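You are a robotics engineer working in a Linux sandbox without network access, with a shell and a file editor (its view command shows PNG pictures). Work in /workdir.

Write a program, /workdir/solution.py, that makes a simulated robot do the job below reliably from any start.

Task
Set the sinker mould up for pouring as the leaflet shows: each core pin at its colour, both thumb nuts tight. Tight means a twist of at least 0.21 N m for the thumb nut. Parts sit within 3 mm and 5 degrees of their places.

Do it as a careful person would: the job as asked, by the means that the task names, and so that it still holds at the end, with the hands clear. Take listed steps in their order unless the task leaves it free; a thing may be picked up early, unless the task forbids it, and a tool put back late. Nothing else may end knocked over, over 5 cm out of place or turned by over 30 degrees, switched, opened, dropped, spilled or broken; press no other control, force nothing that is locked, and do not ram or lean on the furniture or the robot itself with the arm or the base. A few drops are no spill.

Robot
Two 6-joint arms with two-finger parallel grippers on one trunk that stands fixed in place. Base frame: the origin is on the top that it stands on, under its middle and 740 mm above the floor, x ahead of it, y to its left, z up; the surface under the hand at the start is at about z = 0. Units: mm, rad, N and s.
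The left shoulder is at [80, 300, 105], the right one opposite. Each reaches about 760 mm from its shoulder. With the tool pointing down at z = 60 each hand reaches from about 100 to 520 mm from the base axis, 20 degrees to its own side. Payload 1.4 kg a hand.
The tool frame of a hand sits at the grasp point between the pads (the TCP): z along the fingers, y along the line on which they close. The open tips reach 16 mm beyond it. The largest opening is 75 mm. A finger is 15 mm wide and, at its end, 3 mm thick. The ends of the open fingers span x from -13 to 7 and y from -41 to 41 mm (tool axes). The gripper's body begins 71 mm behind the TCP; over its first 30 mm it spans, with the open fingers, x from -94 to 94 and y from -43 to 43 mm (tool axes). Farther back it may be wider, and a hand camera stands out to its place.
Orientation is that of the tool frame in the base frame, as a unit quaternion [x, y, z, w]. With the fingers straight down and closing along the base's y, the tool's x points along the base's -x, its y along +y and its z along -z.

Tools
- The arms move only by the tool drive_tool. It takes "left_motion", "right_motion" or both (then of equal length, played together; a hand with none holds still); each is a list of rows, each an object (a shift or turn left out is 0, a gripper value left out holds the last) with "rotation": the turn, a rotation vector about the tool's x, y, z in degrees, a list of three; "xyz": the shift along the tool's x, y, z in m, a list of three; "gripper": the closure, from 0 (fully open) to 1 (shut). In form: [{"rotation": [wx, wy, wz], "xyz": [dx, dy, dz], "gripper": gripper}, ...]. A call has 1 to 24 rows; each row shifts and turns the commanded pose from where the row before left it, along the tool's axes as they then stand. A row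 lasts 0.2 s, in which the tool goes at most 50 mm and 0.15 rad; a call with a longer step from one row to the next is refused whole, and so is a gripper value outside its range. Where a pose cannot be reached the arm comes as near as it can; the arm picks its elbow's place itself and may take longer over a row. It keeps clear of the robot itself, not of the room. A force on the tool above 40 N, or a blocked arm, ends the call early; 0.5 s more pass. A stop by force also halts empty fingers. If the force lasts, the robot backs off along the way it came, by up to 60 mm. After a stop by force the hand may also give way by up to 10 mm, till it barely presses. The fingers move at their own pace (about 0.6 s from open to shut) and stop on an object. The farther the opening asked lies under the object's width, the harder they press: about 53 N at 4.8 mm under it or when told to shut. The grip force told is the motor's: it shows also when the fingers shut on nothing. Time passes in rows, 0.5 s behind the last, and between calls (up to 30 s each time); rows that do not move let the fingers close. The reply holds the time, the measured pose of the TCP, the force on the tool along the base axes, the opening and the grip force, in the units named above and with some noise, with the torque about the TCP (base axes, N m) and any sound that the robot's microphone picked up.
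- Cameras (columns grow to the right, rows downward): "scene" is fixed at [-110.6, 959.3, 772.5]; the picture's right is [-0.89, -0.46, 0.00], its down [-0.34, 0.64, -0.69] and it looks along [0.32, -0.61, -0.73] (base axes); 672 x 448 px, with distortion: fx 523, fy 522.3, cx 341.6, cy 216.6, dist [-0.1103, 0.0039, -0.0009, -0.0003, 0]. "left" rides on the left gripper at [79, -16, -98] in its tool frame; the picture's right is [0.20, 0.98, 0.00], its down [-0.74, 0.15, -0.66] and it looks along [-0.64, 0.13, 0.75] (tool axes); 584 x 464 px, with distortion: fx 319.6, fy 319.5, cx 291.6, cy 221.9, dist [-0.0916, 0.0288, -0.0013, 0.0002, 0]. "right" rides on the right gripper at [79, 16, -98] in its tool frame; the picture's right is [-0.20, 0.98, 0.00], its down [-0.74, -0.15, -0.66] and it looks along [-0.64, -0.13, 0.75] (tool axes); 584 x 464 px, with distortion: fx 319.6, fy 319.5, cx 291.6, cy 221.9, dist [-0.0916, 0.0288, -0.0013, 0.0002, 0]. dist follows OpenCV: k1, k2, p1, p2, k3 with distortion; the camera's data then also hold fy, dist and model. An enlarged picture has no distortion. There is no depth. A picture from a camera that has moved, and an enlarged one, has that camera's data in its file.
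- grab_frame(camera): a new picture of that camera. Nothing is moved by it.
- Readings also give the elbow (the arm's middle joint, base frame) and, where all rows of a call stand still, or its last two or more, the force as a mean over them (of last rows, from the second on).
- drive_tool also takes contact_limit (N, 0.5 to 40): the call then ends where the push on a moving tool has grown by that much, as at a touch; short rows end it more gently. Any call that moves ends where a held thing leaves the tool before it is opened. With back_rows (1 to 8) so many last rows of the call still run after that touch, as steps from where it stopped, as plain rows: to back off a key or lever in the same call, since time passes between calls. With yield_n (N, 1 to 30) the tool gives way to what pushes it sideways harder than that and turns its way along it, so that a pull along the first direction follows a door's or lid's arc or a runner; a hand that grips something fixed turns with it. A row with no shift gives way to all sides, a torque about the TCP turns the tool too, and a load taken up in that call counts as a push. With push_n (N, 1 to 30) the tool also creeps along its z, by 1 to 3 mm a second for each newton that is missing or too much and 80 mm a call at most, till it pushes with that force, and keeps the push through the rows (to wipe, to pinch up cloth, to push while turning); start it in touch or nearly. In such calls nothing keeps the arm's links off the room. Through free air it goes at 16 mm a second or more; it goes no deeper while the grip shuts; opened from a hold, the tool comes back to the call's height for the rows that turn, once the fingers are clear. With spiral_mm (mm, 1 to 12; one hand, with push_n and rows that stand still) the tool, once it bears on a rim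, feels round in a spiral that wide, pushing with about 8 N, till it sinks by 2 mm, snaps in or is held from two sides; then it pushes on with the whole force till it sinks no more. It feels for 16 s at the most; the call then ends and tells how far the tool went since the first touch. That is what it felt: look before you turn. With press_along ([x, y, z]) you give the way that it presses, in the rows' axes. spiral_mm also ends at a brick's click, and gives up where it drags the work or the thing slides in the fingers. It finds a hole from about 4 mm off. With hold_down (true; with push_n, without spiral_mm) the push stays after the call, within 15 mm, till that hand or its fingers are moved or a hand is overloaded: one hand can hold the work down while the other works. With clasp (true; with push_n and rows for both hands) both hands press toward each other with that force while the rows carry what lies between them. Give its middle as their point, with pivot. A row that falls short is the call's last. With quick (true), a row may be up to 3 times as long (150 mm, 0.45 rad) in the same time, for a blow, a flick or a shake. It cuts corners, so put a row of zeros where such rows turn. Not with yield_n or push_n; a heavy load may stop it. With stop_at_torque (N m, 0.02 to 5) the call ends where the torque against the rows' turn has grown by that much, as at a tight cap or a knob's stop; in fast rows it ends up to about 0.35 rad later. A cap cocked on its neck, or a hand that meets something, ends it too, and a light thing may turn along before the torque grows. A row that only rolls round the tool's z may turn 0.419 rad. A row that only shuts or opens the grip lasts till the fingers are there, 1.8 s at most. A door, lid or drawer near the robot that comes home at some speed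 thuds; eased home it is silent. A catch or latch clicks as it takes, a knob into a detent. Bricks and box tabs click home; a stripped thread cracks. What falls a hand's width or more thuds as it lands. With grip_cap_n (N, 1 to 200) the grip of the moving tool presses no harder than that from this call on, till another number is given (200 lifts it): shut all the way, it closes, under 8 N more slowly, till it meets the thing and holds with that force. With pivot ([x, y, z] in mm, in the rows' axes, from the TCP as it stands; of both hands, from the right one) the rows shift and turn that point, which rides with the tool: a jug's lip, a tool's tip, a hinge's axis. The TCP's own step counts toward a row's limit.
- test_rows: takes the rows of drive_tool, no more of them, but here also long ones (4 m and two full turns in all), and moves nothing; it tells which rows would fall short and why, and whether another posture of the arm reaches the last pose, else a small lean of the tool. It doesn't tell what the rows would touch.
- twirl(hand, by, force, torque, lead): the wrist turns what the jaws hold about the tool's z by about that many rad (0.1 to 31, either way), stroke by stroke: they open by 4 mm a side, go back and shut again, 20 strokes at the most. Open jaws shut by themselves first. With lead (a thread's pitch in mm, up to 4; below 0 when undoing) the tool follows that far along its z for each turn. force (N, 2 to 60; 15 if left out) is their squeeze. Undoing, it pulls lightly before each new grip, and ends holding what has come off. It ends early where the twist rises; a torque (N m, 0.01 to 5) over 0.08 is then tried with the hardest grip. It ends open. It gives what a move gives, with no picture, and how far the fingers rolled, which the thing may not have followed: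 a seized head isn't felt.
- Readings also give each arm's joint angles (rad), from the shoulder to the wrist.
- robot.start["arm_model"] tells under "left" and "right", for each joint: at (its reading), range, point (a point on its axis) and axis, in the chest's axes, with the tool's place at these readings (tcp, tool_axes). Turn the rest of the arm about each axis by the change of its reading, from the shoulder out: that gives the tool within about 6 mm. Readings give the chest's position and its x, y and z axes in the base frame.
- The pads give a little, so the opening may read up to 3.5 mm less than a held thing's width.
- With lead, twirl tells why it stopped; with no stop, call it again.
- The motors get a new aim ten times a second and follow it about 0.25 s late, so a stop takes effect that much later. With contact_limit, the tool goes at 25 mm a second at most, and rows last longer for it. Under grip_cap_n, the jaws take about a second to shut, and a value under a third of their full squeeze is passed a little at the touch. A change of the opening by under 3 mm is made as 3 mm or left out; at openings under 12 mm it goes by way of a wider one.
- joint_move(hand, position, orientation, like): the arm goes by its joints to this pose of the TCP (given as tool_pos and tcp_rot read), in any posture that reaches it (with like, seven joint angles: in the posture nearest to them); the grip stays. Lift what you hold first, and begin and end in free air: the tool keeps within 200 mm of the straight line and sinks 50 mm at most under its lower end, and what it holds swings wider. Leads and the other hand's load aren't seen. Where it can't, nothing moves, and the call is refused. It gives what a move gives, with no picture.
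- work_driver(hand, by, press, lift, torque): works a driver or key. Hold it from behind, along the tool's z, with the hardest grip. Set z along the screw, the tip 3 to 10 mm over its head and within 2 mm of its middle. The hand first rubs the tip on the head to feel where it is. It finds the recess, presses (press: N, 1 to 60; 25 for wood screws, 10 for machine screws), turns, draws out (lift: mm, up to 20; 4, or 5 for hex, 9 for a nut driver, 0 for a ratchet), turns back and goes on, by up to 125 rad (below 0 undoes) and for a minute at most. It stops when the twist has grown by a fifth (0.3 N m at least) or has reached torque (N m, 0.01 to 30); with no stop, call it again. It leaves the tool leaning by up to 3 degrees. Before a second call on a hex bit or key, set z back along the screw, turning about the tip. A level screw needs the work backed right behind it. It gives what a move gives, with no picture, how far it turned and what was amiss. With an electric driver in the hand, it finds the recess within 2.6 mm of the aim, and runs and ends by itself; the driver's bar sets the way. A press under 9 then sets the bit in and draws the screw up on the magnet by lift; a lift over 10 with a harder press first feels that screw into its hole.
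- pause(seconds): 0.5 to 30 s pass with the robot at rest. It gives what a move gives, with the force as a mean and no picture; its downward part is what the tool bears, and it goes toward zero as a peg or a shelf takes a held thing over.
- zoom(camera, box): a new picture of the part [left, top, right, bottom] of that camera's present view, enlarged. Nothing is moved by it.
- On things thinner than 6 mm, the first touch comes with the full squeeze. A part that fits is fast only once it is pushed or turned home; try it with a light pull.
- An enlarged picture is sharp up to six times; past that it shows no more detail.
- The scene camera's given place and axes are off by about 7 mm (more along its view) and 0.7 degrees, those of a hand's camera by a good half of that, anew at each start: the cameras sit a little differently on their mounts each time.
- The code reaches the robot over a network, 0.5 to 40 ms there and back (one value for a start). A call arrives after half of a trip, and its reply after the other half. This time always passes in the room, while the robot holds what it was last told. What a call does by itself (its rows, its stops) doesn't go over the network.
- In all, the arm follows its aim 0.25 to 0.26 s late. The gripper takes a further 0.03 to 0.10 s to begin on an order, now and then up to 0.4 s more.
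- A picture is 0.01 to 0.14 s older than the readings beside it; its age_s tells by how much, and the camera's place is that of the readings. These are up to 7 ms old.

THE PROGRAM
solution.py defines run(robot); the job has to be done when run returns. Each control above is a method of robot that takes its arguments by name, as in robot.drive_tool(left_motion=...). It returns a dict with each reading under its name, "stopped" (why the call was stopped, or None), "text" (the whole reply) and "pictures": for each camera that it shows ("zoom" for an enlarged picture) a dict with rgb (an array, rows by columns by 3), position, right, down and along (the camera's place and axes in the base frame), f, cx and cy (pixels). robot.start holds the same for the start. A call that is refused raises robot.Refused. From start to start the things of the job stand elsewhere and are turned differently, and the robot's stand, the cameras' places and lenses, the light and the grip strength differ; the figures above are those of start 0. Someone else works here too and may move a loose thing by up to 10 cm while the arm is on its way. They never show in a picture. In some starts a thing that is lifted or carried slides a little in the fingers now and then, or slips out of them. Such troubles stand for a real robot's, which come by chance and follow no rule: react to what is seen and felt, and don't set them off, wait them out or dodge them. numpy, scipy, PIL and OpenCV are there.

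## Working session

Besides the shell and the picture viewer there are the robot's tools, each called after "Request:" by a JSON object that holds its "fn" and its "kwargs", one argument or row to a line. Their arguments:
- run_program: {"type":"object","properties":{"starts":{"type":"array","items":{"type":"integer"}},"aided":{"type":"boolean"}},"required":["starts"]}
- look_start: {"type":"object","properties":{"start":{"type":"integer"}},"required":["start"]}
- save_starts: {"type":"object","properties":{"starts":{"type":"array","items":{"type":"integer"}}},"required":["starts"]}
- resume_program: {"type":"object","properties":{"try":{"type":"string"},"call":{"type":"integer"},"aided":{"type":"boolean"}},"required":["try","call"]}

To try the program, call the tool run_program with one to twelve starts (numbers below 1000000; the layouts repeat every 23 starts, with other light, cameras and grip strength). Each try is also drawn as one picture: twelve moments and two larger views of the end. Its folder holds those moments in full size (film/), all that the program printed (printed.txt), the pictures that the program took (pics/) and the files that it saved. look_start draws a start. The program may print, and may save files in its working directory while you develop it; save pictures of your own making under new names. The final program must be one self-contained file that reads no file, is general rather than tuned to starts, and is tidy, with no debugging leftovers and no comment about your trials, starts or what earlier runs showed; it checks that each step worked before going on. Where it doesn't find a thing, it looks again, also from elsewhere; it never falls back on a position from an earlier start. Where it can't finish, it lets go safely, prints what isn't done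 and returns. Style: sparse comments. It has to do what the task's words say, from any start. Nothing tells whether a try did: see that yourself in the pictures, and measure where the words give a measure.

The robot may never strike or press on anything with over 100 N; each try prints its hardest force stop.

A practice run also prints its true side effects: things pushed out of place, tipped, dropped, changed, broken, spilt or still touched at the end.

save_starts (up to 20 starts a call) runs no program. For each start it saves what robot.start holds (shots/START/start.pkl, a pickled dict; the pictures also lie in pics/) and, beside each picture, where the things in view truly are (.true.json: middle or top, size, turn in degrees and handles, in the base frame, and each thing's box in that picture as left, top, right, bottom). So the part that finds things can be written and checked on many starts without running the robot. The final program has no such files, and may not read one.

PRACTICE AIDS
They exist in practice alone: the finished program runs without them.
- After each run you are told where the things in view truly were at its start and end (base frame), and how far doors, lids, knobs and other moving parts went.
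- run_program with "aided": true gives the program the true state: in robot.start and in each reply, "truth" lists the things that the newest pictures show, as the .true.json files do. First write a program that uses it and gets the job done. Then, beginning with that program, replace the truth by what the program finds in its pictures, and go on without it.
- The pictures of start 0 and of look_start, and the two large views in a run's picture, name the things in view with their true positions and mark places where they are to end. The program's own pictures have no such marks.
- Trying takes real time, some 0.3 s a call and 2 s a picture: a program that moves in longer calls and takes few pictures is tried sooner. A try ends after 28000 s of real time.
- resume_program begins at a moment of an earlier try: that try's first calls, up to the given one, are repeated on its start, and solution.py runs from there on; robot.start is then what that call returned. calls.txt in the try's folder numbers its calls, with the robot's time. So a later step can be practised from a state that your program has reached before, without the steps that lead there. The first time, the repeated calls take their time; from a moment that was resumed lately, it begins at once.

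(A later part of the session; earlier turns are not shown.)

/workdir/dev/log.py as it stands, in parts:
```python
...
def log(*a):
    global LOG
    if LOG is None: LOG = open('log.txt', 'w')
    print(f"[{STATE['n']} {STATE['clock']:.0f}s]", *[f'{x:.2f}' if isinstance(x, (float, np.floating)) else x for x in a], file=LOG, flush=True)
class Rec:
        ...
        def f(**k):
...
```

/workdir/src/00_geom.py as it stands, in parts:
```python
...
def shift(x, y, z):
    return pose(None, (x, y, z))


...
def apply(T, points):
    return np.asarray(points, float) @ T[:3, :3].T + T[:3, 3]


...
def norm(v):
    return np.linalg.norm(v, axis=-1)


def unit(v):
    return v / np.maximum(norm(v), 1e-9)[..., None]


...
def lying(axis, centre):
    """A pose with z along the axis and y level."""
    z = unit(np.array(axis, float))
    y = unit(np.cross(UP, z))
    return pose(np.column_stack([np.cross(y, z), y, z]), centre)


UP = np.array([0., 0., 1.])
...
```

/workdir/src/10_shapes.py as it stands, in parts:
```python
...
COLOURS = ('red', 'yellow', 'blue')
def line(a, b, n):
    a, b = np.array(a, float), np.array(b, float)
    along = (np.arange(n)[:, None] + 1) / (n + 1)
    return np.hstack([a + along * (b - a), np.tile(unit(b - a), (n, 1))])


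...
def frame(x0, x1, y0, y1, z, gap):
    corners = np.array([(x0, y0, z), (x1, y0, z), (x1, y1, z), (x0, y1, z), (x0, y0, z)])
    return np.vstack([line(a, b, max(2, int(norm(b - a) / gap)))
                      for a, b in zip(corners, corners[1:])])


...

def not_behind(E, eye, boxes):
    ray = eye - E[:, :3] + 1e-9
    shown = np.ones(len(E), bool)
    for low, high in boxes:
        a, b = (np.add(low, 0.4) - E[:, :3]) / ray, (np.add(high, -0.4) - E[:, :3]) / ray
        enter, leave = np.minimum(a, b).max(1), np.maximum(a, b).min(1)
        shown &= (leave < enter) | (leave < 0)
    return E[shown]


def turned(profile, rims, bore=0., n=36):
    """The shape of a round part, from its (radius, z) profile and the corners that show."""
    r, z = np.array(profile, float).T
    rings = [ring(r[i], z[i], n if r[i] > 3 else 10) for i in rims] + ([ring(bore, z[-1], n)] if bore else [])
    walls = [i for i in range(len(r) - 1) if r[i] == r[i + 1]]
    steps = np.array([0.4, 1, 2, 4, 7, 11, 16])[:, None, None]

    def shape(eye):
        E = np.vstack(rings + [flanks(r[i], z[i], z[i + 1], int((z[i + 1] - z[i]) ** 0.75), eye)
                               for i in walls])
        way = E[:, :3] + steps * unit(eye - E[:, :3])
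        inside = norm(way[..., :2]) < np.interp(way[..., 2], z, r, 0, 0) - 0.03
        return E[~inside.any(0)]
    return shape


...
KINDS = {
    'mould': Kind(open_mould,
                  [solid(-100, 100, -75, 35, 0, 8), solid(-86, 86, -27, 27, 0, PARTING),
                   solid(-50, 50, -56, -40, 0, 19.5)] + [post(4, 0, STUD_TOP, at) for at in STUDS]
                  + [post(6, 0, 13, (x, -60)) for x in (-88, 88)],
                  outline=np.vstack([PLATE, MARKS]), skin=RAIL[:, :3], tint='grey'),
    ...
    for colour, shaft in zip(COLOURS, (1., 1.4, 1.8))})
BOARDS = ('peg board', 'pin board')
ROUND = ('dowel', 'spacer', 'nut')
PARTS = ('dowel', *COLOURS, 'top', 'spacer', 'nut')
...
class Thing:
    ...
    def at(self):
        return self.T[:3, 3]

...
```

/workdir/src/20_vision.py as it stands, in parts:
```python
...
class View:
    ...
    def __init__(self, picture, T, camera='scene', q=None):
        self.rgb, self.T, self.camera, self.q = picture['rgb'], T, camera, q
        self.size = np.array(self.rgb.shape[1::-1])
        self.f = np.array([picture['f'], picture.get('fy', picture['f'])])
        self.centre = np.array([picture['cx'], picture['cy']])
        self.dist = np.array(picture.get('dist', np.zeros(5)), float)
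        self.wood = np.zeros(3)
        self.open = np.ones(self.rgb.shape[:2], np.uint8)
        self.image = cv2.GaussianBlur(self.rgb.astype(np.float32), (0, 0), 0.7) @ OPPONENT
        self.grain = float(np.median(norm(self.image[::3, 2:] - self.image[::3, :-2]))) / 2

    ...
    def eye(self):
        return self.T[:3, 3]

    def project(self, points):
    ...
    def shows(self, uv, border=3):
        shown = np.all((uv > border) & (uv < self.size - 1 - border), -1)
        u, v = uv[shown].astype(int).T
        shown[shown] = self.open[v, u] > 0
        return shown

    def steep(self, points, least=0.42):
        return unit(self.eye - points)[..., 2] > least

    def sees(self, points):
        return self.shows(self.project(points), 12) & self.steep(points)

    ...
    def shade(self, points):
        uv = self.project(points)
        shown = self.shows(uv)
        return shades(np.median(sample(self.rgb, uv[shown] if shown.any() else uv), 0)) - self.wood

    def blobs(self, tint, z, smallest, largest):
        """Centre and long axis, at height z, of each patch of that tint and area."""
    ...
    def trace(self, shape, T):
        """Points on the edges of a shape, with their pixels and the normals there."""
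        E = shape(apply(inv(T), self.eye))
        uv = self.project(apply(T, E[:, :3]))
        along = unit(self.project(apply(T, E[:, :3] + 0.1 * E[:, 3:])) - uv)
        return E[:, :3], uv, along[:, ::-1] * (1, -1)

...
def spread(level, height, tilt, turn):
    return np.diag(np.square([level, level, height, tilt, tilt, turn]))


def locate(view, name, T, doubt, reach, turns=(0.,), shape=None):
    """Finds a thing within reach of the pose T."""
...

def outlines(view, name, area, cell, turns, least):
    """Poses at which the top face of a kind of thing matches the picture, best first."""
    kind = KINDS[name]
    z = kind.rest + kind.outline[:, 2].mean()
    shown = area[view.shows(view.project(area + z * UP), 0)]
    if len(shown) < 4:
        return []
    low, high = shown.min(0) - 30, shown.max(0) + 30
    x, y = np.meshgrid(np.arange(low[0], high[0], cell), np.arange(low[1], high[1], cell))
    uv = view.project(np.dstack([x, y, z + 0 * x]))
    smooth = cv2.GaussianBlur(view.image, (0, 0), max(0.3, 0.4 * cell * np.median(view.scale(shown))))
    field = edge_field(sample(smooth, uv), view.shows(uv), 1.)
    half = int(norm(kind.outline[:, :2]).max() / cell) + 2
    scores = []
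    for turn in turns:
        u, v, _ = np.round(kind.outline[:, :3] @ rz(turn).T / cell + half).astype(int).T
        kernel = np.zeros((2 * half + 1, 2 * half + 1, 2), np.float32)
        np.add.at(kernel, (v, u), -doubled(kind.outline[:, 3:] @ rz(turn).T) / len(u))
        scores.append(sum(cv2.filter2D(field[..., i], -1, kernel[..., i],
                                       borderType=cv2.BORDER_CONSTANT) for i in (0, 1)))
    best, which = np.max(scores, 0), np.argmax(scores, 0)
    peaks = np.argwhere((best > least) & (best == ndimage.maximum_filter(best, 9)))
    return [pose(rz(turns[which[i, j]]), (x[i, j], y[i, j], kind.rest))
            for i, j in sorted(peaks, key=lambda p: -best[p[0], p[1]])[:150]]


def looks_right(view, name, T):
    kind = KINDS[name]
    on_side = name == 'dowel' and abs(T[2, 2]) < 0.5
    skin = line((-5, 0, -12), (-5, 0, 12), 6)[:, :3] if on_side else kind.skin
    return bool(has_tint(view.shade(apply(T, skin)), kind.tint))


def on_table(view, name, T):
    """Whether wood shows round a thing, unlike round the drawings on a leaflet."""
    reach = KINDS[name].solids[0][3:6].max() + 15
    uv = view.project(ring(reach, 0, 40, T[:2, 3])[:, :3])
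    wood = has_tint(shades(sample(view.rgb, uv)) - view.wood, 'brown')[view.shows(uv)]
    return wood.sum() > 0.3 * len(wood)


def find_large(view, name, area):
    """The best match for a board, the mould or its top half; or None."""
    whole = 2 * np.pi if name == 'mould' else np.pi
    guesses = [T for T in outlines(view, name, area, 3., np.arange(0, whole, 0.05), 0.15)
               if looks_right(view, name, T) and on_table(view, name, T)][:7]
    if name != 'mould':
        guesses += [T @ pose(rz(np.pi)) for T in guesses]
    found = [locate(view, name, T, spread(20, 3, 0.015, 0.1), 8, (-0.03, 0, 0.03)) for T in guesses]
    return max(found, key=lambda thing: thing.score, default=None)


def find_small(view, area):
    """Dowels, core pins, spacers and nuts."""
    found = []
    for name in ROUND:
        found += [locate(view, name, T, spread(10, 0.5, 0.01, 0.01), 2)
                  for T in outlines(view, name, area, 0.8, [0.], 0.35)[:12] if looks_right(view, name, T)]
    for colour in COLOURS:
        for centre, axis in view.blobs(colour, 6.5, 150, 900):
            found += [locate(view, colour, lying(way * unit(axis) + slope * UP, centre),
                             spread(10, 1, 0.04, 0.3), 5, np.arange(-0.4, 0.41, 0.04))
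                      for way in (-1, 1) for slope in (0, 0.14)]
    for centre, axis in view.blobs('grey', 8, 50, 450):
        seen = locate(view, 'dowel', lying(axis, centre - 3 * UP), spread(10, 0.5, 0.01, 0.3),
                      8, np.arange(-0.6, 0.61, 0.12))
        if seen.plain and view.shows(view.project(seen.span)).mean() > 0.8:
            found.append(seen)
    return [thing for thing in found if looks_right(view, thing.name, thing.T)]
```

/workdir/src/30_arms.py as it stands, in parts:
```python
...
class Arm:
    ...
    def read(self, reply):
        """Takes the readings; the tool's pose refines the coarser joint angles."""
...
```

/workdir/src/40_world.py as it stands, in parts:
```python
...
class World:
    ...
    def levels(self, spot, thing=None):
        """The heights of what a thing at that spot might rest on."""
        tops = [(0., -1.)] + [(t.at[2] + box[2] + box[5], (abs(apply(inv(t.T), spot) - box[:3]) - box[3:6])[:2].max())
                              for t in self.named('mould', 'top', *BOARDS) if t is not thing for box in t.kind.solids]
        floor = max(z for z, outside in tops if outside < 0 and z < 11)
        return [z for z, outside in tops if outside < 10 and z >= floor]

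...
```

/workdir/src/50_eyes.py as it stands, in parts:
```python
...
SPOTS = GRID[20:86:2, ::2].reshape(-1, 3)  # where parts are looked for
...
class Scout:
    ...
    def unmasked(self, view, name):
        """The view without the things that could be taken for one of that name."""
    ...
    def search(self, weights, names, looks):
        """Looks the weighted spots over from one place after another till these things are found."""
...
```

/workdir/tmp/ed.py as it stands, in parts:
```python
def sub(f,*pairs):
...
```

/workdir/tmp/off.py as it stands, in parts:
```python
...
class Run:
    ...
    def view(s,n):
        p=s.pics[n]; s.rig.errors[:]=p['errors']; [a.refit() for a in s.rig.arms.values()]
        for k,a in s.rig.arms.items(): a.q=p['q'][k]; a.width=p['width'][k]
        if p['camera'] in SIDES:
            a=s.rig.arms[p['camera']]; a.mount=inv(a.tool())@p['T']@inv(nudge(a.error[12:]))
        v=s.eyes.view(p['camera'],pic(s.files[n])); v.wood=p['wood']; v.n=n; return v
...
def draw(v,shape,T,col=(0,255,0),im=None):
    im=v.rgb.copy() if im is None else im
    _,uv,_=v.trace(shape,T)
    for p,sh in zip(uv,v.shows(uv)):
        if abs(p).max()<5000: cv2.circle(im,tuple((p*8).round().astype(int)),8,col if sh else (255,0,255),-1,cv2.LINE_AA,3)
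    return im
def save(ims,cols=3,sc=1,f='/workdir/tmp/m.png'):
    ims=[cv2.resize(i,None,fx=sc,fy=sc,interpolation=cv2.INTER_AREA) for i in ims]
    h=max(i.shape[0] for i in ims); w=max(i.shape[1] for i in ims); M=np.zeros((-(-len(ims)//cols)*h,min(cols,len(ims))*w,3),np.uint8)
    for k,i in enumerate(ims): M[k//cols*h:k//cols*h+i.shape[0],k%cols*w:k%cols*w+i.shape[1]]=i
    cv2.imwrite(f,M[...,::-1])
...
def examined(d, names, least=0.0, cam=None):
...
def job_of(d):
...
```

View /workdir/tmp/m.png

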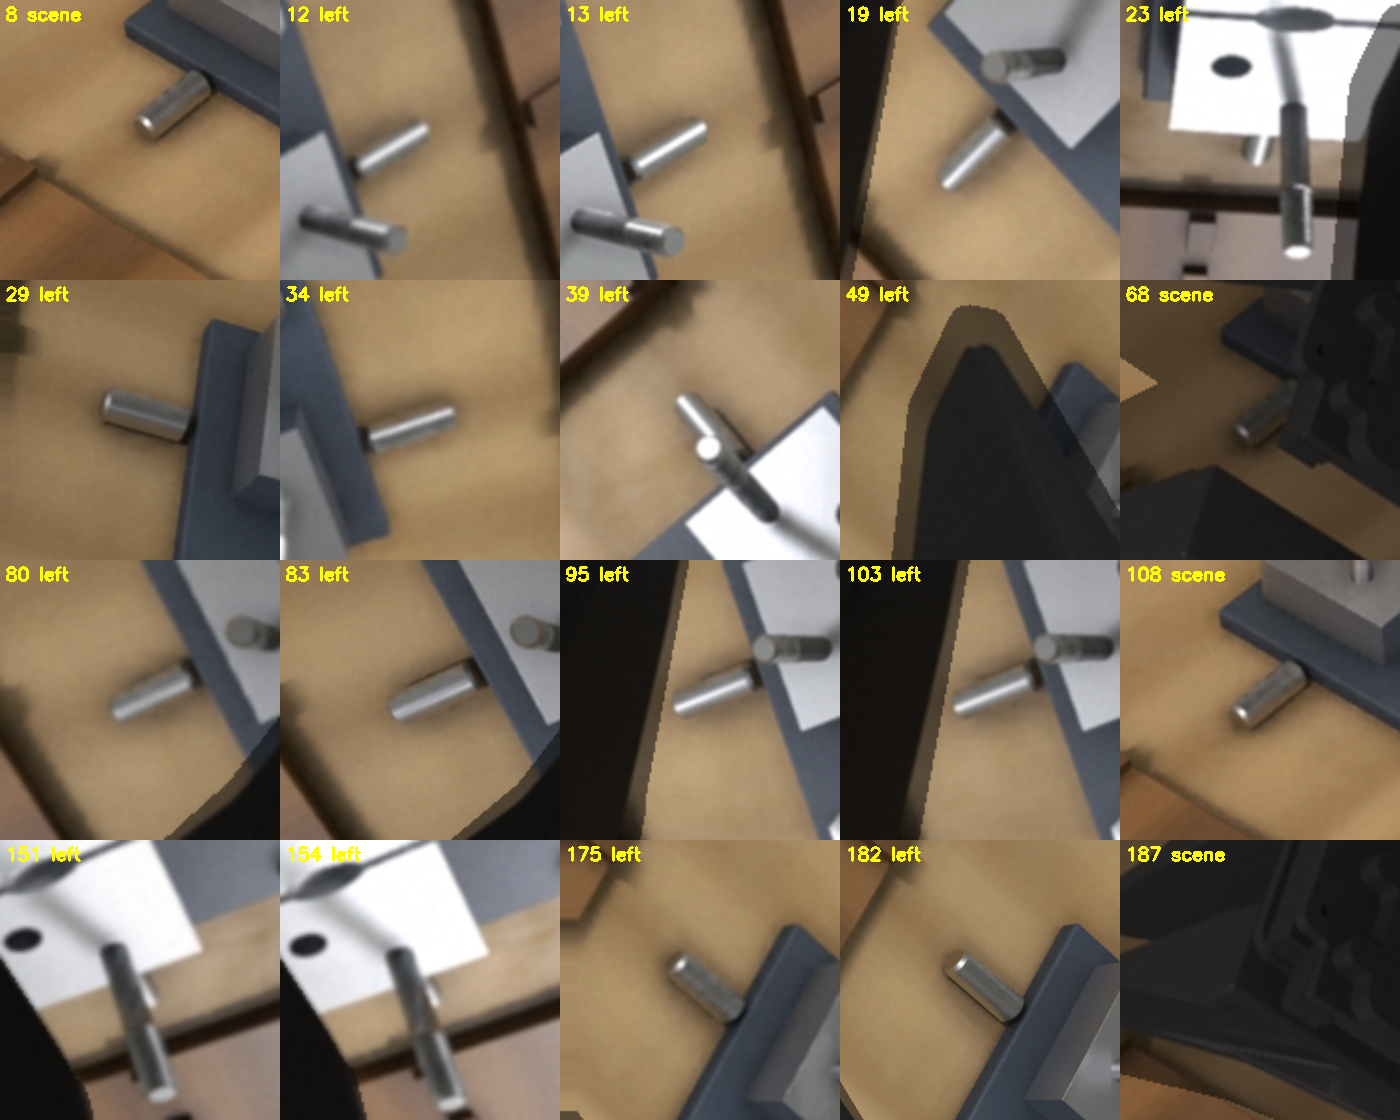

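```bash
cd /workdir && sed -n 411,421p runs/022_start25/log.txt | cut -c1-200; cat > tmp/t.py <<'EOF'
exec(open('/workdir/tmp/off.py').read())
E=[e for e in examined('runs/022_start25',['dowel']) if 1560<e[1]<1590]
E+=[e for e in examined('runs/022_start42',['dowel']) if abs(e[3][2,2])<.5][-3:]
ims=[]
for r,n,name,g,s,sc in E:
    v=r.view(n); im=draw(v,KINDS['dowel'].shape,s); cv2.putText(im,f'{n} {sc}',(5,20),0,0.7,(255,255,0),2); ims.append(im)
    print(n,sc,v.shade(apply(s,line((-5, 0, -12), (-5, 0, 12), 6)[:, :3])))
save(ims,3,.8)
EOF
python tmp/t.py
```

```text
[1560 1685s] plan dowel[170. 520.   5.] z[-0.87  0.5  -0.  ] s0.80 [-54.  13.  27.] left 14.81 slack 0 grasp [ 9. 58. 18.  1.] z [ 0.46 -0.26 -0.85] q [-1.63  0.33  2.08  1.02  1.09  0.89] stop None
[1563 1690s] go left [157. 528.  62.] [-1.63  0.24  1.99  1.19  1.09  0.9 ] err [-1.1  0.7  0.2]
[1564 1690s] examine left dowel[170. 520.   5.] z[-0.87  0.5  -0.  ] s0.80 -> dowel[168.6 519.    5. ] z[-0.87  0.5   0.  ] s0.48
[1566 1692s] LOSE dowel[170. 520.   5.] z[-0.87  0.5  -0.  ] s0.80
[1568 1695s] go left [206. 467. 257.] [-1.26 -0.3   1.6   1.48  1.2   0.76] err [-0.5 -0.6  0.2]
[1577 1706s] go left [165. 465. 266.] [-1.   -0.45  1.6   1.4   1.57  0.  ] err [-0.4 -0.2  0.5]
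[1580 1706s] examine scene dowel[170.2 518.4   5. ] z[-0.87  0.5  -0.  ] s0.70 -> dowel[170.2 518.4   5. ] z[-0.87  0.5  -0.  ] s0.75
[1580 1706s] plan dowel[170.2 518.4   5. ] z[-0.87  0.5  -0.  ] s0.75 [-54.  13.  27.] left 14.88 slack 0 grasp [ 9. 58. 18.  1.] z [ 0.46 -0.26 -0.85] q [-1.63  0.33  2.09  1.01  1.08  0.9 ] stop Non
[1582 1714s] go left [158. 525.  61.] [-1.63  0.24  2.    1.19  1.09  0.89] err [-0.5 -0.2 -0.5]
[1583 1714s] examine left dowel[170.2 518.4   5. ] z[-0.87  0.5  -0.  ] s0.75 -> dowel[168.8 518.6   5. ] z[-0.87  0.5   0.  ] s0.47
[1585 1716s] LOSE dowel[170.2 518.4   5. ] z[-0.87  0.5  -0.  ] s0.75
1564 0.48 [-0.19  0.39 -0.1 ]
1580 0.75 [-0.19  0.39 -0.13]
1583 0.47 [-0.19  0.41 -0.23]
186 0.33 [-0.15  0.36  0.37]
195 0.82 [-0.19  0.39  0.23]
200 0.58 [-0.2   0.39  0.05]
```

View /workdir/tmp/m.png

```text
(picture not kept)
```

```bash
cd /workdir && cat src/60_plan.py; sed -n 1,75p src/40_world.py
```

```text
# ---------------------------------------------------------------- choosing a grasp

SPINS = np.arange(24) * np.pi / 12


@dataclass
class Plan:
    cost: float = np.inf
    room: Room = None
    grasp: Grasp = None
    pick: np.ndarray = None  # the tool's pose at the thing
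    stop: np.ndarray = None  # where the thing is put down on its way, if it has to be


def end_grasp(tilt):
    """A slanted grasp on a lying dowel's end, by the low corner of the fingertips."""
    down = ry(tilt - np.sign(tilt) * np.pi / 2)[:, 2]
    corner = (-4 if tilt > 0 else 7, 0, TIP)
    return replace(KINDS['dowel'].grasp, pinch=tuple(corner - 3.8 * down), tilt=tilt, aside=True,
                   toll=3 * (tilt < -0.8))


def grasps(name, cramped):
    """The ways in which a kind of part can be held."""
    plain = KINDS[name].grasp
    ways = [replace(plain, tilt=plain.tilt + tilt) for tilt in np.radians([0, -10, 10, -20, 20, -30, 30])]
    if name == 'top':
        ways += [replace(way, turn=np.pi) for way in ways]
    elif name == 'dowel':
        ways += [replace(plain, tilt=tilt, along=0, pinch=(0, 0, TIP - 3)) for tilt in np.radians([70, 90, 110])]
        ways += [replace(plain, tilt=tilt) for tilt in np.radians([-40, 40, 48]) if cramped]
        ways += map(end_grasp, np.radians([55, 58, -45, -50]))
    elif name in COLOURS:
        ways += [replace(way, tilt=-way.tilt) for way in ways]
        if cramped:
            ways += ([replace(way, along=along, toll=1) for way in ways for along in (-10, 10)]
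                     + [replace(way, along=along, width=3, pinch=(0, 0, TIP - 3), aside=True)
                        for way in ways for along in (30, 50, 68)])
    return ways + [replace(way, play=max(8, 13 - way.width), toll=way.toll + 2) for way in ways if cramped]


def alike(name, T):
    """The poses in which a thing looks as it does in T."""
    if name == 'top':
        return [T]
    ends = [T, T @ pose(rx(np.pi))] if name == 'dowel' and abs(T[2, 2]) < 0.5 else [T]
    return [end @ pose(rz(spin)) for end in ends for spin in SPINS]


def above(arm, T, lift):
    """Joint angles for the pose T lifted: leaning where the wrist must, and backing off the arm's foot."""
    out = (T[:3, 3] - arm.base[:3, 3]) * (1, 1, 0)
    way = T[:3, 2] / T[2, 2] if norm(out) < 115 and out @ T[:3, 2] < 0 else UP
    for share in (1, 0.5, 0):
        q = arm.joints(shift(*lift * share * way) @ T)
        if q is not None:
            return raised(arm, q, T[2, 3] + lift)
    raise Trouble('out of reach')


def strain(arm, tool):
    lean = angle(tool[:3, 2], -UP)
    q = arm.joints(tool) if lean < 1.1 and abs(tool[2, 1]) < 0.55 else None
    if q is None:
        return np.inf
    tight = np.maximum(0, 0.2 - np.minimum(q - JOINT_LOW, JOINT_HIGH - q)) @ (9, 9, 9, 3, 9, 9)
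    wrist = apply(inv(arm.foot) @ tool, np.negative(HAND))
    return (5 * lean ** 2 + 2 * lean + tight + 4 * max(0, 1.1 - q[2]) + max(0, 150 - norm(wrist[:2])) / 40
            + 0.1 * abs(q[5]) + 0.1 * abs(q[5] - arm.q[5]))


def crowding(room, tool, grasp):
    cost, wide = 0., grasp.opening
    for lift, width, least, liked in ((0, wide, 0.2, 2), (0, grasp.width, -0.5, 1), (1, wide + 7, -9, 3),
                                      (10, wide, 2, 12), (45, wide, 4, 20)):
        gap = room.at(above(room.arm, tool, lift), width)
        if gap < least:
            return np.inf
        cost += 2 * min(1, max(0, 1 - gap / liked))
    return cost


def best_tool(room, name, T, grasp, limit=np.inf, hold=None):
    """The cost and the pose of the best way to have the tool at a thing in T."""
    def repeats(tool):
        return sum(norm(between(tool, bad) * np.repeat([1, 60], 3)) < 25 for bad in room.world.shunned)

    tools = alike(name, T) @ inv(grasp.hold if hold is None else hold)
    rated = [(strain(room.arm, tool), tool) for tool in tools if tool[2, 2] < -0.4]
    best = None
    for cost, tool in sorted(rated, key=lambda r: r[0]):
        if cost >= limit:
            break
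        cost += crowding(room, tool, grasp) + 3 * repeats(tool)
        if cost < limit:
            limit, best = cost, tool
    return (np.inf, None) if best is None else (limit, best)


class Planner:
    """Chooses arm and grasp for taking a thing to its goal, by way of the table where it must."""

    def __init__(self, scout, thing, goal, slack):
        self.thing = thing
        self.halfway = (thing.at + goal[:3, 3]) / 2
        self.ways = []
        for arm in scout.arms:
            room = scout.room(arm, [thing], slack)
            self.ways += [(room, grasp, grasp.toll + 2 * (arm not in scout.ready), self.at_goal(room, goal, grasp))
                          for grasp in grasps(thing.name, slack > 0)]
        self.ways.sort(key=lambda way: way[2] + way[3])

    def at_goal(self, room, goal, grasp):
        name, hold = self.thing.name, grasp.hold
        if grasp.aside:
            return 12.
        if name == 'nut' and grasp.tilt:
            return np.inf
        entry = shift(0, 0, self.thing.kind.catches[0] + 8) @ goal
        return (best_tool(room, name, goal, replace(grasp, play=8))[0]
                + min(strain(room.arm, T @ inv(hold)) for T in alike(name, entry)) / 2)

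    def take(self, room, T, grasp, limit=np.inf):
        if grasp.aside and abs(T[2, 2]) > 0.8:
            return np.inf, None
        return best_tool(room, self.thing.name, T, grasp, limit)

    def direct(self, T, limit=np.inf):
        best = Plan(limit)
        for room, grasp, toll, onward in self.ways:
            if toll + onward < best.cost:
                cost, tool = self.take(room, T, grasp, best.cost - toll - onward)
                if tool is not None:
                    best = Plan(cost + toll + onward, room, grasp, tool)
        return best

    def by_stop(self, limit):
        best, picks = Plan(limit), []
        for room, grasp, toll, _ in self.ways:
            cost, tool = self.take(room, self.thing.T, grasp, limit - toll - 6)
            if tool is not None and not grasp.aside:
                picks.append(Plan(cost + toll + 6, room, grasp, tool))
        picks = sorted(picks, key=lambda plan: plan.cost)[:6]
        tried = 0
        for stop in free_places(picks[0].room, self.thing, self.thing.upright, self.halfway) if picks else ():
            onward = self.direct(stop, best.cost - picks[0].cost)
            for plan in picks if onward.room else ():
                cost = plan.cost + onward.cost + norm(stop[:3, 3] - self.halfway) / 150
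                cost += self.take(plan.room, stop, plan.grasp, best.cost - cost)[0]
                if cost < best.cost:
                    best = replace(plan, cost=cost, stop=stop)
            tried += best.cost < np.inf
            if tried > 150:
                break
        return best


def free_places(room, thing, upright, near):
    """Poses on bare table where a thing can be put down, the nearest first."""
    world, kind = room.world, thing.kind
    roomy = ((ndimage.distance_transform_edt(world.bare & (world.height == 0), CELL) > 25)
             & (ndimage.distance_transform_edt(world.height < 100, CELL) > 60))
    for foot in world.named('foot'):
        roomy &= norm(GRID - foot.at) > 160
    spots = GRID[::3, ::3][roomy[::3, ::3]]
    balls = balls_of(kind)
    for spot in spots[np.argsort(norm(spots - near))][:200]:
        if upright:
            places = [pose(rz(a), spot + UP * kind.rest) for a in SPINS[::2 if thing.name == 'top' else 24]]
        else:
            places = [lying(rz(a)[:, 0], spot + UP * kind.grasp.width / 2) for a in SPINS[::2]]
        yield from (T for T in places if room.around(carry(T, balls)) > 15)


# ---------------------------------------------------------------- room to move

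CELL = 10.
GRID = np.dstack(np.meshgrid(np.arange(-250, 761, CELL), np.arange(-950, 951, CELL), 0., indexing='ij'))
LEVELS = (0, 10, 20, 30, 45, 60, 80, 100, 130, 160, 200, 240, 300)
UNSEEN = 500.
SLACKS = (0, 1, 12)  # how far the map is taken to overstate things, as other ways run out


class World:
    """The known things, and a map of how high anything else may stand."""

    def __init__(self):
        self.things = [Thing('stand', np.eye(4))]
        x, y = GRID[..., 0], GRID[..., 1]
        self.height = np.where((x > 0) & (x < 640) & (abs(y) < 400),
                               np.clip(2 * (x - 425), 170, 280), UNSEEN)
        self.bare = np.zeros(x.shape, bool)
        self.surveyed = False
        self.shunned = []  # poses of the tool at which there was trouble
        self.fields = {}

    def named(self, *names):
        return [thing for thing in self.things if thing.name in names]

    def loose(self, name):
        return sorted((t for t in self.named(name) if not t.placed), key=lambda t: -t.score)

    def levels(self, spot, thing=None):
        """The heights of what a thing at that spot might rest on."""
        tops = [(0., -1.)] + [(t.at[2] + box[2] + box[5], (abs(apply(inv(t.T), spot) - box[:3]) - box[3:6])[:2].max())
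                              for t in self.named('mould', 'top', *BOARDS) if t is not thing for box in t.kind.solids]
        floor = max(z for z, outside in tops if outside < 0 and z < 11)
        return [z for z, outside in tops if outside < 10 and z >= floor]

    def carve(self, view):
        """Lowers the map to the rays that end on wood or on a known thing."""
        shade = view.shade_map()
        free = cv2.medianBlur(has_tint(shade, 'brown').astype(np.uint8), 3)
        for thing in self.things:
            for box in thing.kind.solids:
                view.paint(free, np.minimum(apply(thing.T, hull(box)), (np.inf, np.inf, 70)), 8, 1)
        room = cv2.distanceTransform(np.pad(free[1:-1, 1:-1], 1), cv2.DIST_L2, 3)
        # The fixed camera may see in under a leaning leaflet.
        trusted = (GRID[..., 0] < 420) | (view.camera != 'scene')
        for z in LEVELS:
            points = GRID + z * UP
            clear = sample(room, view.project(points)) > 6 * view.scale(points)
            self.height[clear & trusted & view.steep(points) & (self.height > z)] = z
        uv = view.project(GRID)
        self.bare |= view.shows(uv) & view.steep(GRID) & has_tint(sample(shade, uv), 'wood')
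        self.fields = {}

    def heights(self, bold):
        """The map with the leaflets leaning back; if bold, with all else sloping like them."""
        x, clear = GRID[..., 0], self.height == 0
        foot = ndimage.minimum_filter1d(np.where(clear, x, 415).max(0), 5)
        slope = np.where((x > foot) & clear.any(0), 2 * (x - foot), UNSEEN)
        if bold:
            slope = np.minimum(slope, 2 * ndimage.distance_transform_edt(~clear, CELL)) - 15
        heights = np.where(x < 640, np.minimum(self.height, slope), self.height)
        if not self.surveyed and not self.named('peg board'):
            # The map cannot show anything as thin as the stem on that board.
            for mould in self.named('mould'):
                heights = np.maximum(heights, 165 * (norm(GRID - mould.at) > 240))
        return heights

    def gaps_to_map(self, balls, slack):
        bold = slack > 0
        if bold not in self.fields:
            above = (np.arange(UNSEEN // CELL + 4) + 0.5) * CELL > self.heights(bold)[..., None]
            self.fields[bold] = ndimage.distance_transform_edt(above, CELL)
        cells = (balls[:, :3] - GRID[0, 0] - UP * CELL / 2) / CELL
        gaps = ndimage.map_coordinates(self.fields[bold], cells.T, order=1, mode='nearest')
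        return gaps - balls[:, 3] + slack
```

```bash
cd /workdir
for s in 27 34 38 39 40 41 42 44 45; do echo "#### $s"; grep -E "TROUBLE|MISHAP|STOPPED|LOSE|LOOK_FOR|LAY|PUSH_HOME|CALIBRATE r|TEST_ROWS|SOUND|REFUSED" runs/022_start$s/log.txt | grep -v "torque grew" | cut -c1-150 | head -14; done; python - <<'EOF'
import glob,re,collections,numpy as np
S=collections.defaultdict(list)
for d in glob.glob('runs/02[12]_start*'):
    for l in open(d+'/log.txt'):
        m=re.search(r'placed (\w+) (\S+) \[',l)
        if m: S[m[1]].append(float(m[2]))
for k,v in S.items(): print(k,len(v),np.percentile(v,[0,2,10,50]).round(2), sorted(v)[:12])
EOF
```

```text
#### 27
[218 277s] LOOK_FOR blue
[335 435s] LAY yellow [140.  520.    6.5] [0. 1. 0.]
#### 34
[610 847s] LOSE nut[406.3 243.9   7.5] z[ 0.01 -0.01  1.  ] s0.70
#### 38
[317 406s] LAY yellow [ 80.  460.    6.5] [0.87 0.5  0.  ]
#### 39
[244 315s] LAY blue [170.  130.    6.5] [-0.87 -0.5   0.  ]
[363 473s] LOSE top[409.4 235.9   8. ] z[ 0. -0.  1.] s0.84
#### 40
[227 299s] LAY yellow [110.  130.    6.5] [-0.87 -0.5   0.  ]
#### 41
[13 19s] TROUBLE in go no clear way
[13 19s] TROUBLE in go no clear way
[17 24s] TROUBLE in go no clear way
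[191 240s] LOOK_FOR blue
#### 42
[188 241s] LOSE dowel[428.4 334.6   5.1] z[ 0.99 -0.15  0.01] s0.84
[213 277s] LAY dowel [320.   220.    14.48] [ 0.08 -0.14  0.99]
[298 406s] LAY red [110.  100.    6.5] [-1.  0.  0.]
#### 44
[89 99s] TROUBLE in go no clear way
[210 280s] LOOK_FOR blue
[305 377s] LOSE red[235.1 345.7  14.7] z[ 0.96 -0.28 -0.01] s0.75
[311 380s] LOOK_FOR blue
[421 513s] TROUBLE in install the blue does not sit right
[421 513s] MISHAP free_hands
[480 592s] LAY yellow [170.  190.    6.5] [-0.87 -0.5   0.  ]
#### 45
[295 383s] LAY red [290.  160.    6.5] [-0. -1.  0.]
dowel 51 [0.31 0.35 0.41 0.91] [0.31, 0.35, 0.35, 0.36, 0.36, 0.41, 0.51, 0.51, 0.86, 0.86, 0.87, 0.87]
blue 46 [0.57 0.62 0.66 0.76] [0.57, 0.62, 0.64, 0.64, 0.65, 0.66, 0.66, 0.67, 0.69, 0.69, 0.7, 0.7]
red 46 [0.59 0.6  0.61 0.77] [0.59, 0.6, 0.6, 0.6, 0.6, 0.62, 0.64, 0.68, 0.7, 0.72, 0.72, 0.72]
yellow 46 [0.63 0.64 0.68 0.77] [0.63, 0.64, 0.67, 0.67, 0.67, 0.68, 0.68, 0.69, 0.69, 0.7, 0.7, 0.72]
top 19 [0.71 0.71 0.73 0.77] [0.71, 0.71, 0.73, 0.74, 0.74, 0.74, 0.75, 0.76, 0.77, 0.77, 0.77, 0.77]
spacer 38 [0.7  0.71 0.72 0.76] [0.7, 0.71, 0.71, 0.71, 0.72, 0.72, 0.73, 0.73, 0.74, 0.75, 0.75, 0.76]
nut 500 [0.62 0.68 0.71 0.76] [0.62, 0.63, 0.64, 0.65, 0.67, 0.67, 0.68, 0.68, 0.68, 0.68, 0.68, 0.68]
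```

```bash
cd /workdir; grep -B14 -A6 "blue does not sit right" runs/022_start44/log.txt | cut -c1-170; echo; grep -B3 -A4 "LOSE" runs/022_start34/log.txt runs/022_start39/log.txt runs/022_start44/log.txt -h | cut -c1-190; sed -n 1,40p src/00_geom.py; cat tmp/ed.py
```

```text
[391 478s] load 0.59 w 11.90 [ 1.13 -0.05 12.34] [0.942, -0.004, 0.335]
[399 492s] go left [233. 126.  67.] [ 1.11 -0.31  2.42  0.92  1.91 -2.01] err [ 0.6 -0.3 -1.1]
[402 494s] load 0.72 w 11.90 [ 1.24 -0.12 12.2 ] [0.942, 0.004, 0.337]
[403 494s] see_mould left 0.80 [ 0.98 -0.2   0.21 -0.12 -0.26  0.19]
[405 498s]   glide z 42.12 miss [-0.19 -0.75 -0.99] ()  F [0.4, -1.2, 0.1]
[407 501s]   glide z 42.12 miss [ 0.27  0.45 -0.11] ()  F [-0.2, -0.3, -1.2]
[408 501s] see_mould left 0.80 [ 0.45 -0.57 -0.15 -0.15 -0.19  0.07]
[410 505s]   glide z 41.83 miss [-0.12 -0.07  0.31] ()  F [-0.5, -0.8, -0.1]
[411 505s] see_mould left 0.82 [ 0.49 -0.74 -0.15 -0.13 -0.18  0.03]
[413 509s]   glide z 36.83 miss [ 0.13  0.56 -0.74] (0.05, 0.015) 1.50 F [-0.6, -1.8, 0.8]
[414 509s] load 0.62 w 11.90 [ 1.64 -0.15 11.75] [0.946, -0.001, 0.323]
[415 509s] see_mould left 0.83 [ 0.77 -0.18 -0.37 -0.05 -0.15  0.17]
[420 513s] see_mould left 0.78 [ 0.74 -0.95  0.21 -0.2  -0.26  0.01]
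[421 513s] placed blue 0.57 [-0.03  0.28 -0.27  0.72 -0.01 -0.64]
[421 513s] TROUBLE in install the blue does not sit right
[421 513s] MISHAP free_hands
[424 516s] ===== ['yellow', 'blue']
[424 516s] plan blue[238.5 125.5  25.8] z[ 1.   -0.01  0.02] s0.74 [ 33. -45.  26.] left 3.49 slack 0 grasp [ 0. 90. 18.  0.] z [ 0.02 -0.   -1.  ] q [0.65 0.12 2.05 1.  
[429 525s] go left [238. 125.  82.] [0.65 0.08 1.92 1.18 1.61 0.69] err [-0.4 -0.4 -0.4]
[430 525s] examine left blue[238.5 125.5  25.8] z[ 1.   -0.01  0.02] s0.74 -> blue[238.7 125.8  26.2] z[1.   0.   0.01] s0.69
[432 530s]   glide z 54.66 miss [-0.5   0.29 -0.47] ()  F [-0.7, 1.0, 0.2]

[605 840s] plan nut[406.3 243.9   7.5] z[ 0.01 -0.01  1.  ] s0.70 [-72.   -6.   59.5] left 0.30 slack 0 grasp [ 2.5  0.  18.   0. ] z [-0.01  0.01 -1.  ] q [ 0.26  0.5   1.63  1.08  1.54 -1.
[607 845s] go left [408. 244.  66.] [ 0.26  0.46  1.5   1.24  1.54 -1.09] err [1.1 0.5 1.6]
[608 845s] examine left nut[406.3 243.9   7.5] z[ 0.01 -0.01  1.  ] s0.70 -> nut[420.6 239.8  16.5] z[-0. -0.  1.] s0.00
[610 847s] LOSE nut[406.3 243.9   7.5] z[ 0.01 -0.01  1.  ] s0.70
[612 850s] go left [173. 220. 212.] [ 0.43 -0.59  1.88  1.49  1.41 -0.07] err [-1.5  2.1  0.4]
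[615 850s] examine left nut[324.6 199.6   7.1] z[ 0.01 -0.    1.  ] s0.80 -> nut[324.5 199.8   7.5] z[-0.    0.01  1.  ] s0.80
[615 850s] plan nut[324.5 199.8   7.5] z[-0.    0.01  1.  ] s0.80 [-72.   -6.   59.5] left 0.03 slack 0 grasp [ 2.5  0.  18.   0. ] z [ 0.   -0.01 -1.  ] q [0.33 0.32 1.89 0.98 1.53 0.02] st
[617 854s] go left [323. 199.  65.] [0.33 0.27 1.77 1.15 1.53 0.03] err [-1.3 -0.9  0.4]
--
[358 465s] plan top[409.4 235.9   8. ] z[ 0. -0.  1.] s0.84 [ 0.  0. 34.] left 0.66 slack 0 grasp [ 0.  0. 18.  0.] z [ 0.  0. -1.] q [ 0.27  0.42  1.72  1.06  1.57 -1.33] stop None
[360 470s] go left [412. 236.  70.] [ 0.26  0.39  1.59  1.22  1.57 -1.34] err [2.7 0.3 0.8]
[361 470s] examine left top[409.4 235.9   8. ] z[ 0. -0.  1.] s0.84 -> top[412.7 229.9  17.5] z[-0. -0.  1.] s0.34
[363 473s] LOSE top[409.4 235.9   8. ] z[ 0. -0.  1.] s0.84
[365 476s] go left [326. 284. 264.] [ 0.37 -0.27  1.64  1.48  1.9  -1.74] err [ 0.4 -1.5 -0.4]
[367 476s] plan top[411.  221.9   8. ] z[ 0. -0.  1.] s0.81 [ 0.  0. 34.] left 0.44 slack 0 grasp [ 0.  0. 18.  0.] z [ 0.  0. -1.] q [ 0.3   0.44  1.69  1.06  1.57 -1.3 ] stop None
[369 482s] go left [413. 220.  71.] [ 0.31  0.41  1.55  1.24  1.57 -1.3 ] err [ 2.2 -2.1  1.2]
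[370 482s] examine left top[411.  221.9   8. ] z[ 0. -0.  1.] s0.81 -> top[411.7 222.3   8.9] z[-0.  0.  1.] s0.85
--
[300 368s] plan red[235.1 345.7  14.7] z[ 0.96 -0.28 -0.01] s0.75 [-33. -45.  26.] left 0.69 slack 0 grasp [ 0. 90. 18.  0.] z [-0.01  0.   -1.  ] q [-0.13 -0.05  2.29  0.97  1.61 -0.37] sto
[302 375s] go left [235. 346.  71.] [-0.14 -0.11  2.16  1.17  1.61 -0.37] err [-0.4 -0.1 -0.6]
[303 375s] examine left red[235.1 345.7  14.7] z[ 0.96 -0.28 -0.01] s0.75 -> red[215.2 338.3  10.5] z[ 0.91 -0.3  -0.28] s0.00
[305 377s] LOSE red[235.1 345.7  14.7] z[ 0.96 -0.28 -0.01] s0.75
[307 380s] go left [108. 425. 193.] [-0.8  -0.78  2.07  1.48  1.63 -1.11] err [-1.4 -2.8 -3.1]
[310 380s] examine left red[269.9 385.5   7.4] z[ 0.94 -0.34  0.01] s0.87 -> red[262.4 386.2  14.5] z[ 0.94 -0.34 -0.01] s0.73
[311 380s] examine left dowel[396. 232.  14.] z[-0.  0.  1.] s0.57 -> dowel[385.1 237.1  20.7] z[-0.01  0.    1.  ] s0.31
[311 380s] LOOK_FOR blue
"""Sets the sinker mould up: dowels, core pins, top half, spacers, thumb nuts.

Lengths are in mm, angles in rad; poses are 4 x 4 matrices in the base frame.
"""
from contextlib import contextmanager, suppress
from copy import copy
from dataclasses import dataclass, replace
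from functools import cache, partial
from itertools import islice, permutations, product

import cv2
import numpy as np
from scipy import ndimage
from scipy.spatial.transform import Rotation


class Trouble(Exception):
    """A step did not work, and may be tried again."""


class Impasse(Exception):
    """The job cannot go on."""


# ---------------------------------------------------------------- geometry

def rot(v):
    return cv2.Rodrigues(np.array(v, float))[0]


def rotvec(R):
    return Rotation.from_matrix(R).as_rotvec()


def rx(a):
    return rot((a, 0, 0))


def ry(a):
    return rot((0, a, 0))
def sub(f,*pairs):
    import glob
    f=glob.glob('/workdir/src/'+f+'*')[0] if f[0].isdigit() else '/workdir/'+f
    s=open(f).read()
    for a,b in zip(pairs[::2],pairs[1::2]):
        if isinstance(a,tuple):
            assert s.count(a[0])==1,(f,a,s.count(a[0])); i=s.index(a[0]); j=s.index(a[1],i+1) if a[1] else len(s); s=s[:i]+b+s[j:]
        else:
            assert s.count(a)==1,(f,a,s.count(a)); s=s.replace(a,b)
    open(f,'w').write(s)
```

```bash
cd /workdir && cp -r src src_022 && cat > tmp/e.py <<'EOF'
from ed import sub
sub('10', ('def not_behind','def turned'), '''def behind(points, eye, low, high):
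    """Which points a box hides from the eye."""
    ray = eye - points + 1e-9
    a, b = (low - points) / ray, (high - points) / ray
    return np.maximum(a, b).min(1) > np.maximum(0, np.minimum(a, b).max(1))


def not_behind(E, eye, boxes):
    for low, high in boxes:
        E = E[~behind(E[:, :3], eye, np.add(low, 0.4), np.add(high, -0.4))]
    return E


''',
"BOARDS = ('peg board', 'pin board')\n", """LYING_DOWEL = replace(KINDS['dowel'], outline=frame(-13.5, 13.5, -4.5, 4.5, 0, 1), rest=5)
BOARDS = ('peg board', 'pin board')
""")
sub('20', "        self.image = cv2.Gaussian", "        self.screens = []  # boxes that may hide edges: the inverse of a pose, and two corners\n        self.image = cv2.Gaussian",
('        uv = self.project(apply(T, E[:, :3]))\n','        return E[:, :3], uv'), '''        points = apply(T, E[:, :3])
        uv = self.project(points)
        along = unit(self.project(apply(T, E[:, :3] + 0.1 * E[:, 3:])) - uv)
        for into, low, high in self.screens:
            uv[behind(apply(into, points), apply(into, self.eye), low, high)] = -9999
''',
"def outlines(view, name, area", "def outlines(view, kind, area",
'''best first."""
    kind = KINDS[name]
''', '''best first."""
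''',
"outlines(view, name, area, 3.,", "outlines(view, KINDS[name], area, 3.,",
('def find_small',None), '''def find_lying_dowels(view, area):
    guesses = [lying(axis, centre - 3 * UP) for centre, axis in view.blobs('grey', 8, 50, 450)]
    matches = (lying(T[:3, 0], T[:3, 3])
               for T in outlines(view, LYING_DOWEL, area, 1.2, np.arange(0, np.pi, 0.16), 0.35))
    guesses += islice((T for T in matches if looks_right(view, 'dowel', T)), 8)
    found = [locate(view, 'dowel', T, spread(10, 0.5, 0.01, 0.3), 6, np.arange(-0.6, 0.61, 0.12)) for T in guesses]
    return [thing for thing in found if thing.plain and view.shows(view.project(thing.span)).mean() > 0.8]


def find_small(view, area):
    """Dowels, core pins, spacers and nuts."""
    found = find_lying_dowels(view, area)
    for name in ROUND:
        found += [locate(view, name, T, spread(10, 0.5, 0.01, 0.01), 2)
                  for T in outlines(view, KINDS[name], area, 0.8, [0.], 0.35)[:12] if looks_right(view, name, T)]
    for colour in COLOURS:
        for centre, axis in view.blobs(colour, 6.5, 150, 900):
            found += [locate(view, colour, lying(way * unit(axis) + slope * UP, centre),
                             spread(10, 1, 0.04, 0.3), 5, np.arange(-0.4, 0.41, 0.04))
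                      for way in (-1, 1) for slope in (0, 0.14)]
    return [thing for thing in found if looks_right(view, thing.name, thing.T)]


''')
EOF
cd tmp && python e.py && cd .. && cat > tmp/t.py <<'EOF'
exec(open('/workdir/tmp/off.py').read())
for d,P,hi in (('runs/022_start25',(276,478,5.),330),('runs/022_start42',(429,335,5.),196),('runs/021_start19',(429,335,5.),200),('runs/021_start2',(277,477,5.),150)):
    r=Run(d); j=job_of(d); P=np.array(P); hit=[];false=[];t0=time.time();k=0
    for t in j.world.things:
        if t.name in PARTS and t.placed: t.T=shift(0,0,-500)@t.T
    for n in sorted(r.pics):
        if n<50 or n>hi or 'zoom' not in r.files[n]: continue
        v=j.unmasked(r.view(n),''); k+=1
        F=[f for f in find_lying_dowels(v,SPOTS) if looks_right(v,'dowel',f.T) and v.steep(f.at) and (max(j.world.levels(f.at))>0 or on_table(v,'dowel',f.T))]
        good=[f.score for f in F if norm(f.at-P)<8]
        if v.sees(P[None])[0]: hit.append((n,round(float(max(good,default=0)),2)))
        false+=[(n,f.at[:2].round().tolist(),round(float(f.score),2)) for f in F if norm(f.at-P)>=8]
    print(d,k,(time.time()-t0)/k,hit,'\n FALSE',len(false),sorted(false,key=lambda f:-f[2])[:12])
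EOF
python tmp/t.py
```

```text
runs/022_start25 198 0.5894420447975698 [(83, 0.0), (95, 0.0), (103, 0.0), (108, 0.82), (114, 0.84), (175, 0.0), (181, 0.76), (182, 0.65), (202, 0.75), (225, 0.84), (231, 0.83), (269, 0.0), (270, 0.0), (271, 0.0), (272, 0.0), (277, 0.8), (279, 0.83), (302, 0.0), (308, 0.0), (318, 0.83)] 
 FALSE 5 [(225, [478.0, 318.0], 0.56), (225, [478.0, 335.0], 0.56), (108, [477.0, 295.0], 0.55), (187, [484.0, 553.0], 0.55), (108, [479.0, 348.0], 0.53)]
runs/022_start42 80 0.7333927482366562 [(64, 0.76), (69, 0.76), (110, 0.72), (112, 0.71), (130, 0.8), (131, 0.85), (186, 0.58), (194, 0.74), (195, 0.83)] 
 FALSE 2 [(132, [161.0, 195.0], 0.6), (80, [437.0, -340.0], 0.54)]
runs/021_start19 92 0.6375392027523207 [(67, 0.7), (68, 0.73), (71, 0.68), (82, 0.0), (98, 0.76), (104, 0.72), (175, 0.74), (177, 0.68), (180, 0.66)] 
 FALSE 3 [(52, [449.0, -102.0], 0.56), (118, [437.0, -121.0], 0.56), (52, [449.0, -102.0], 0.55)]
runs/021_start2 66 0.6318207437341864 [(53, 0.0), (55, 0.0), (69, 0.0), (73, 0.0), (77, 0.0), (78, 0.0), (84, 0.0), (87, 0.0), (89, 0.0), (103, 0.0)] 
 FALSE 2 [(103, [253.0, 496.0], 0.64), (69, [252.0, 496.0], 0.58)]
```

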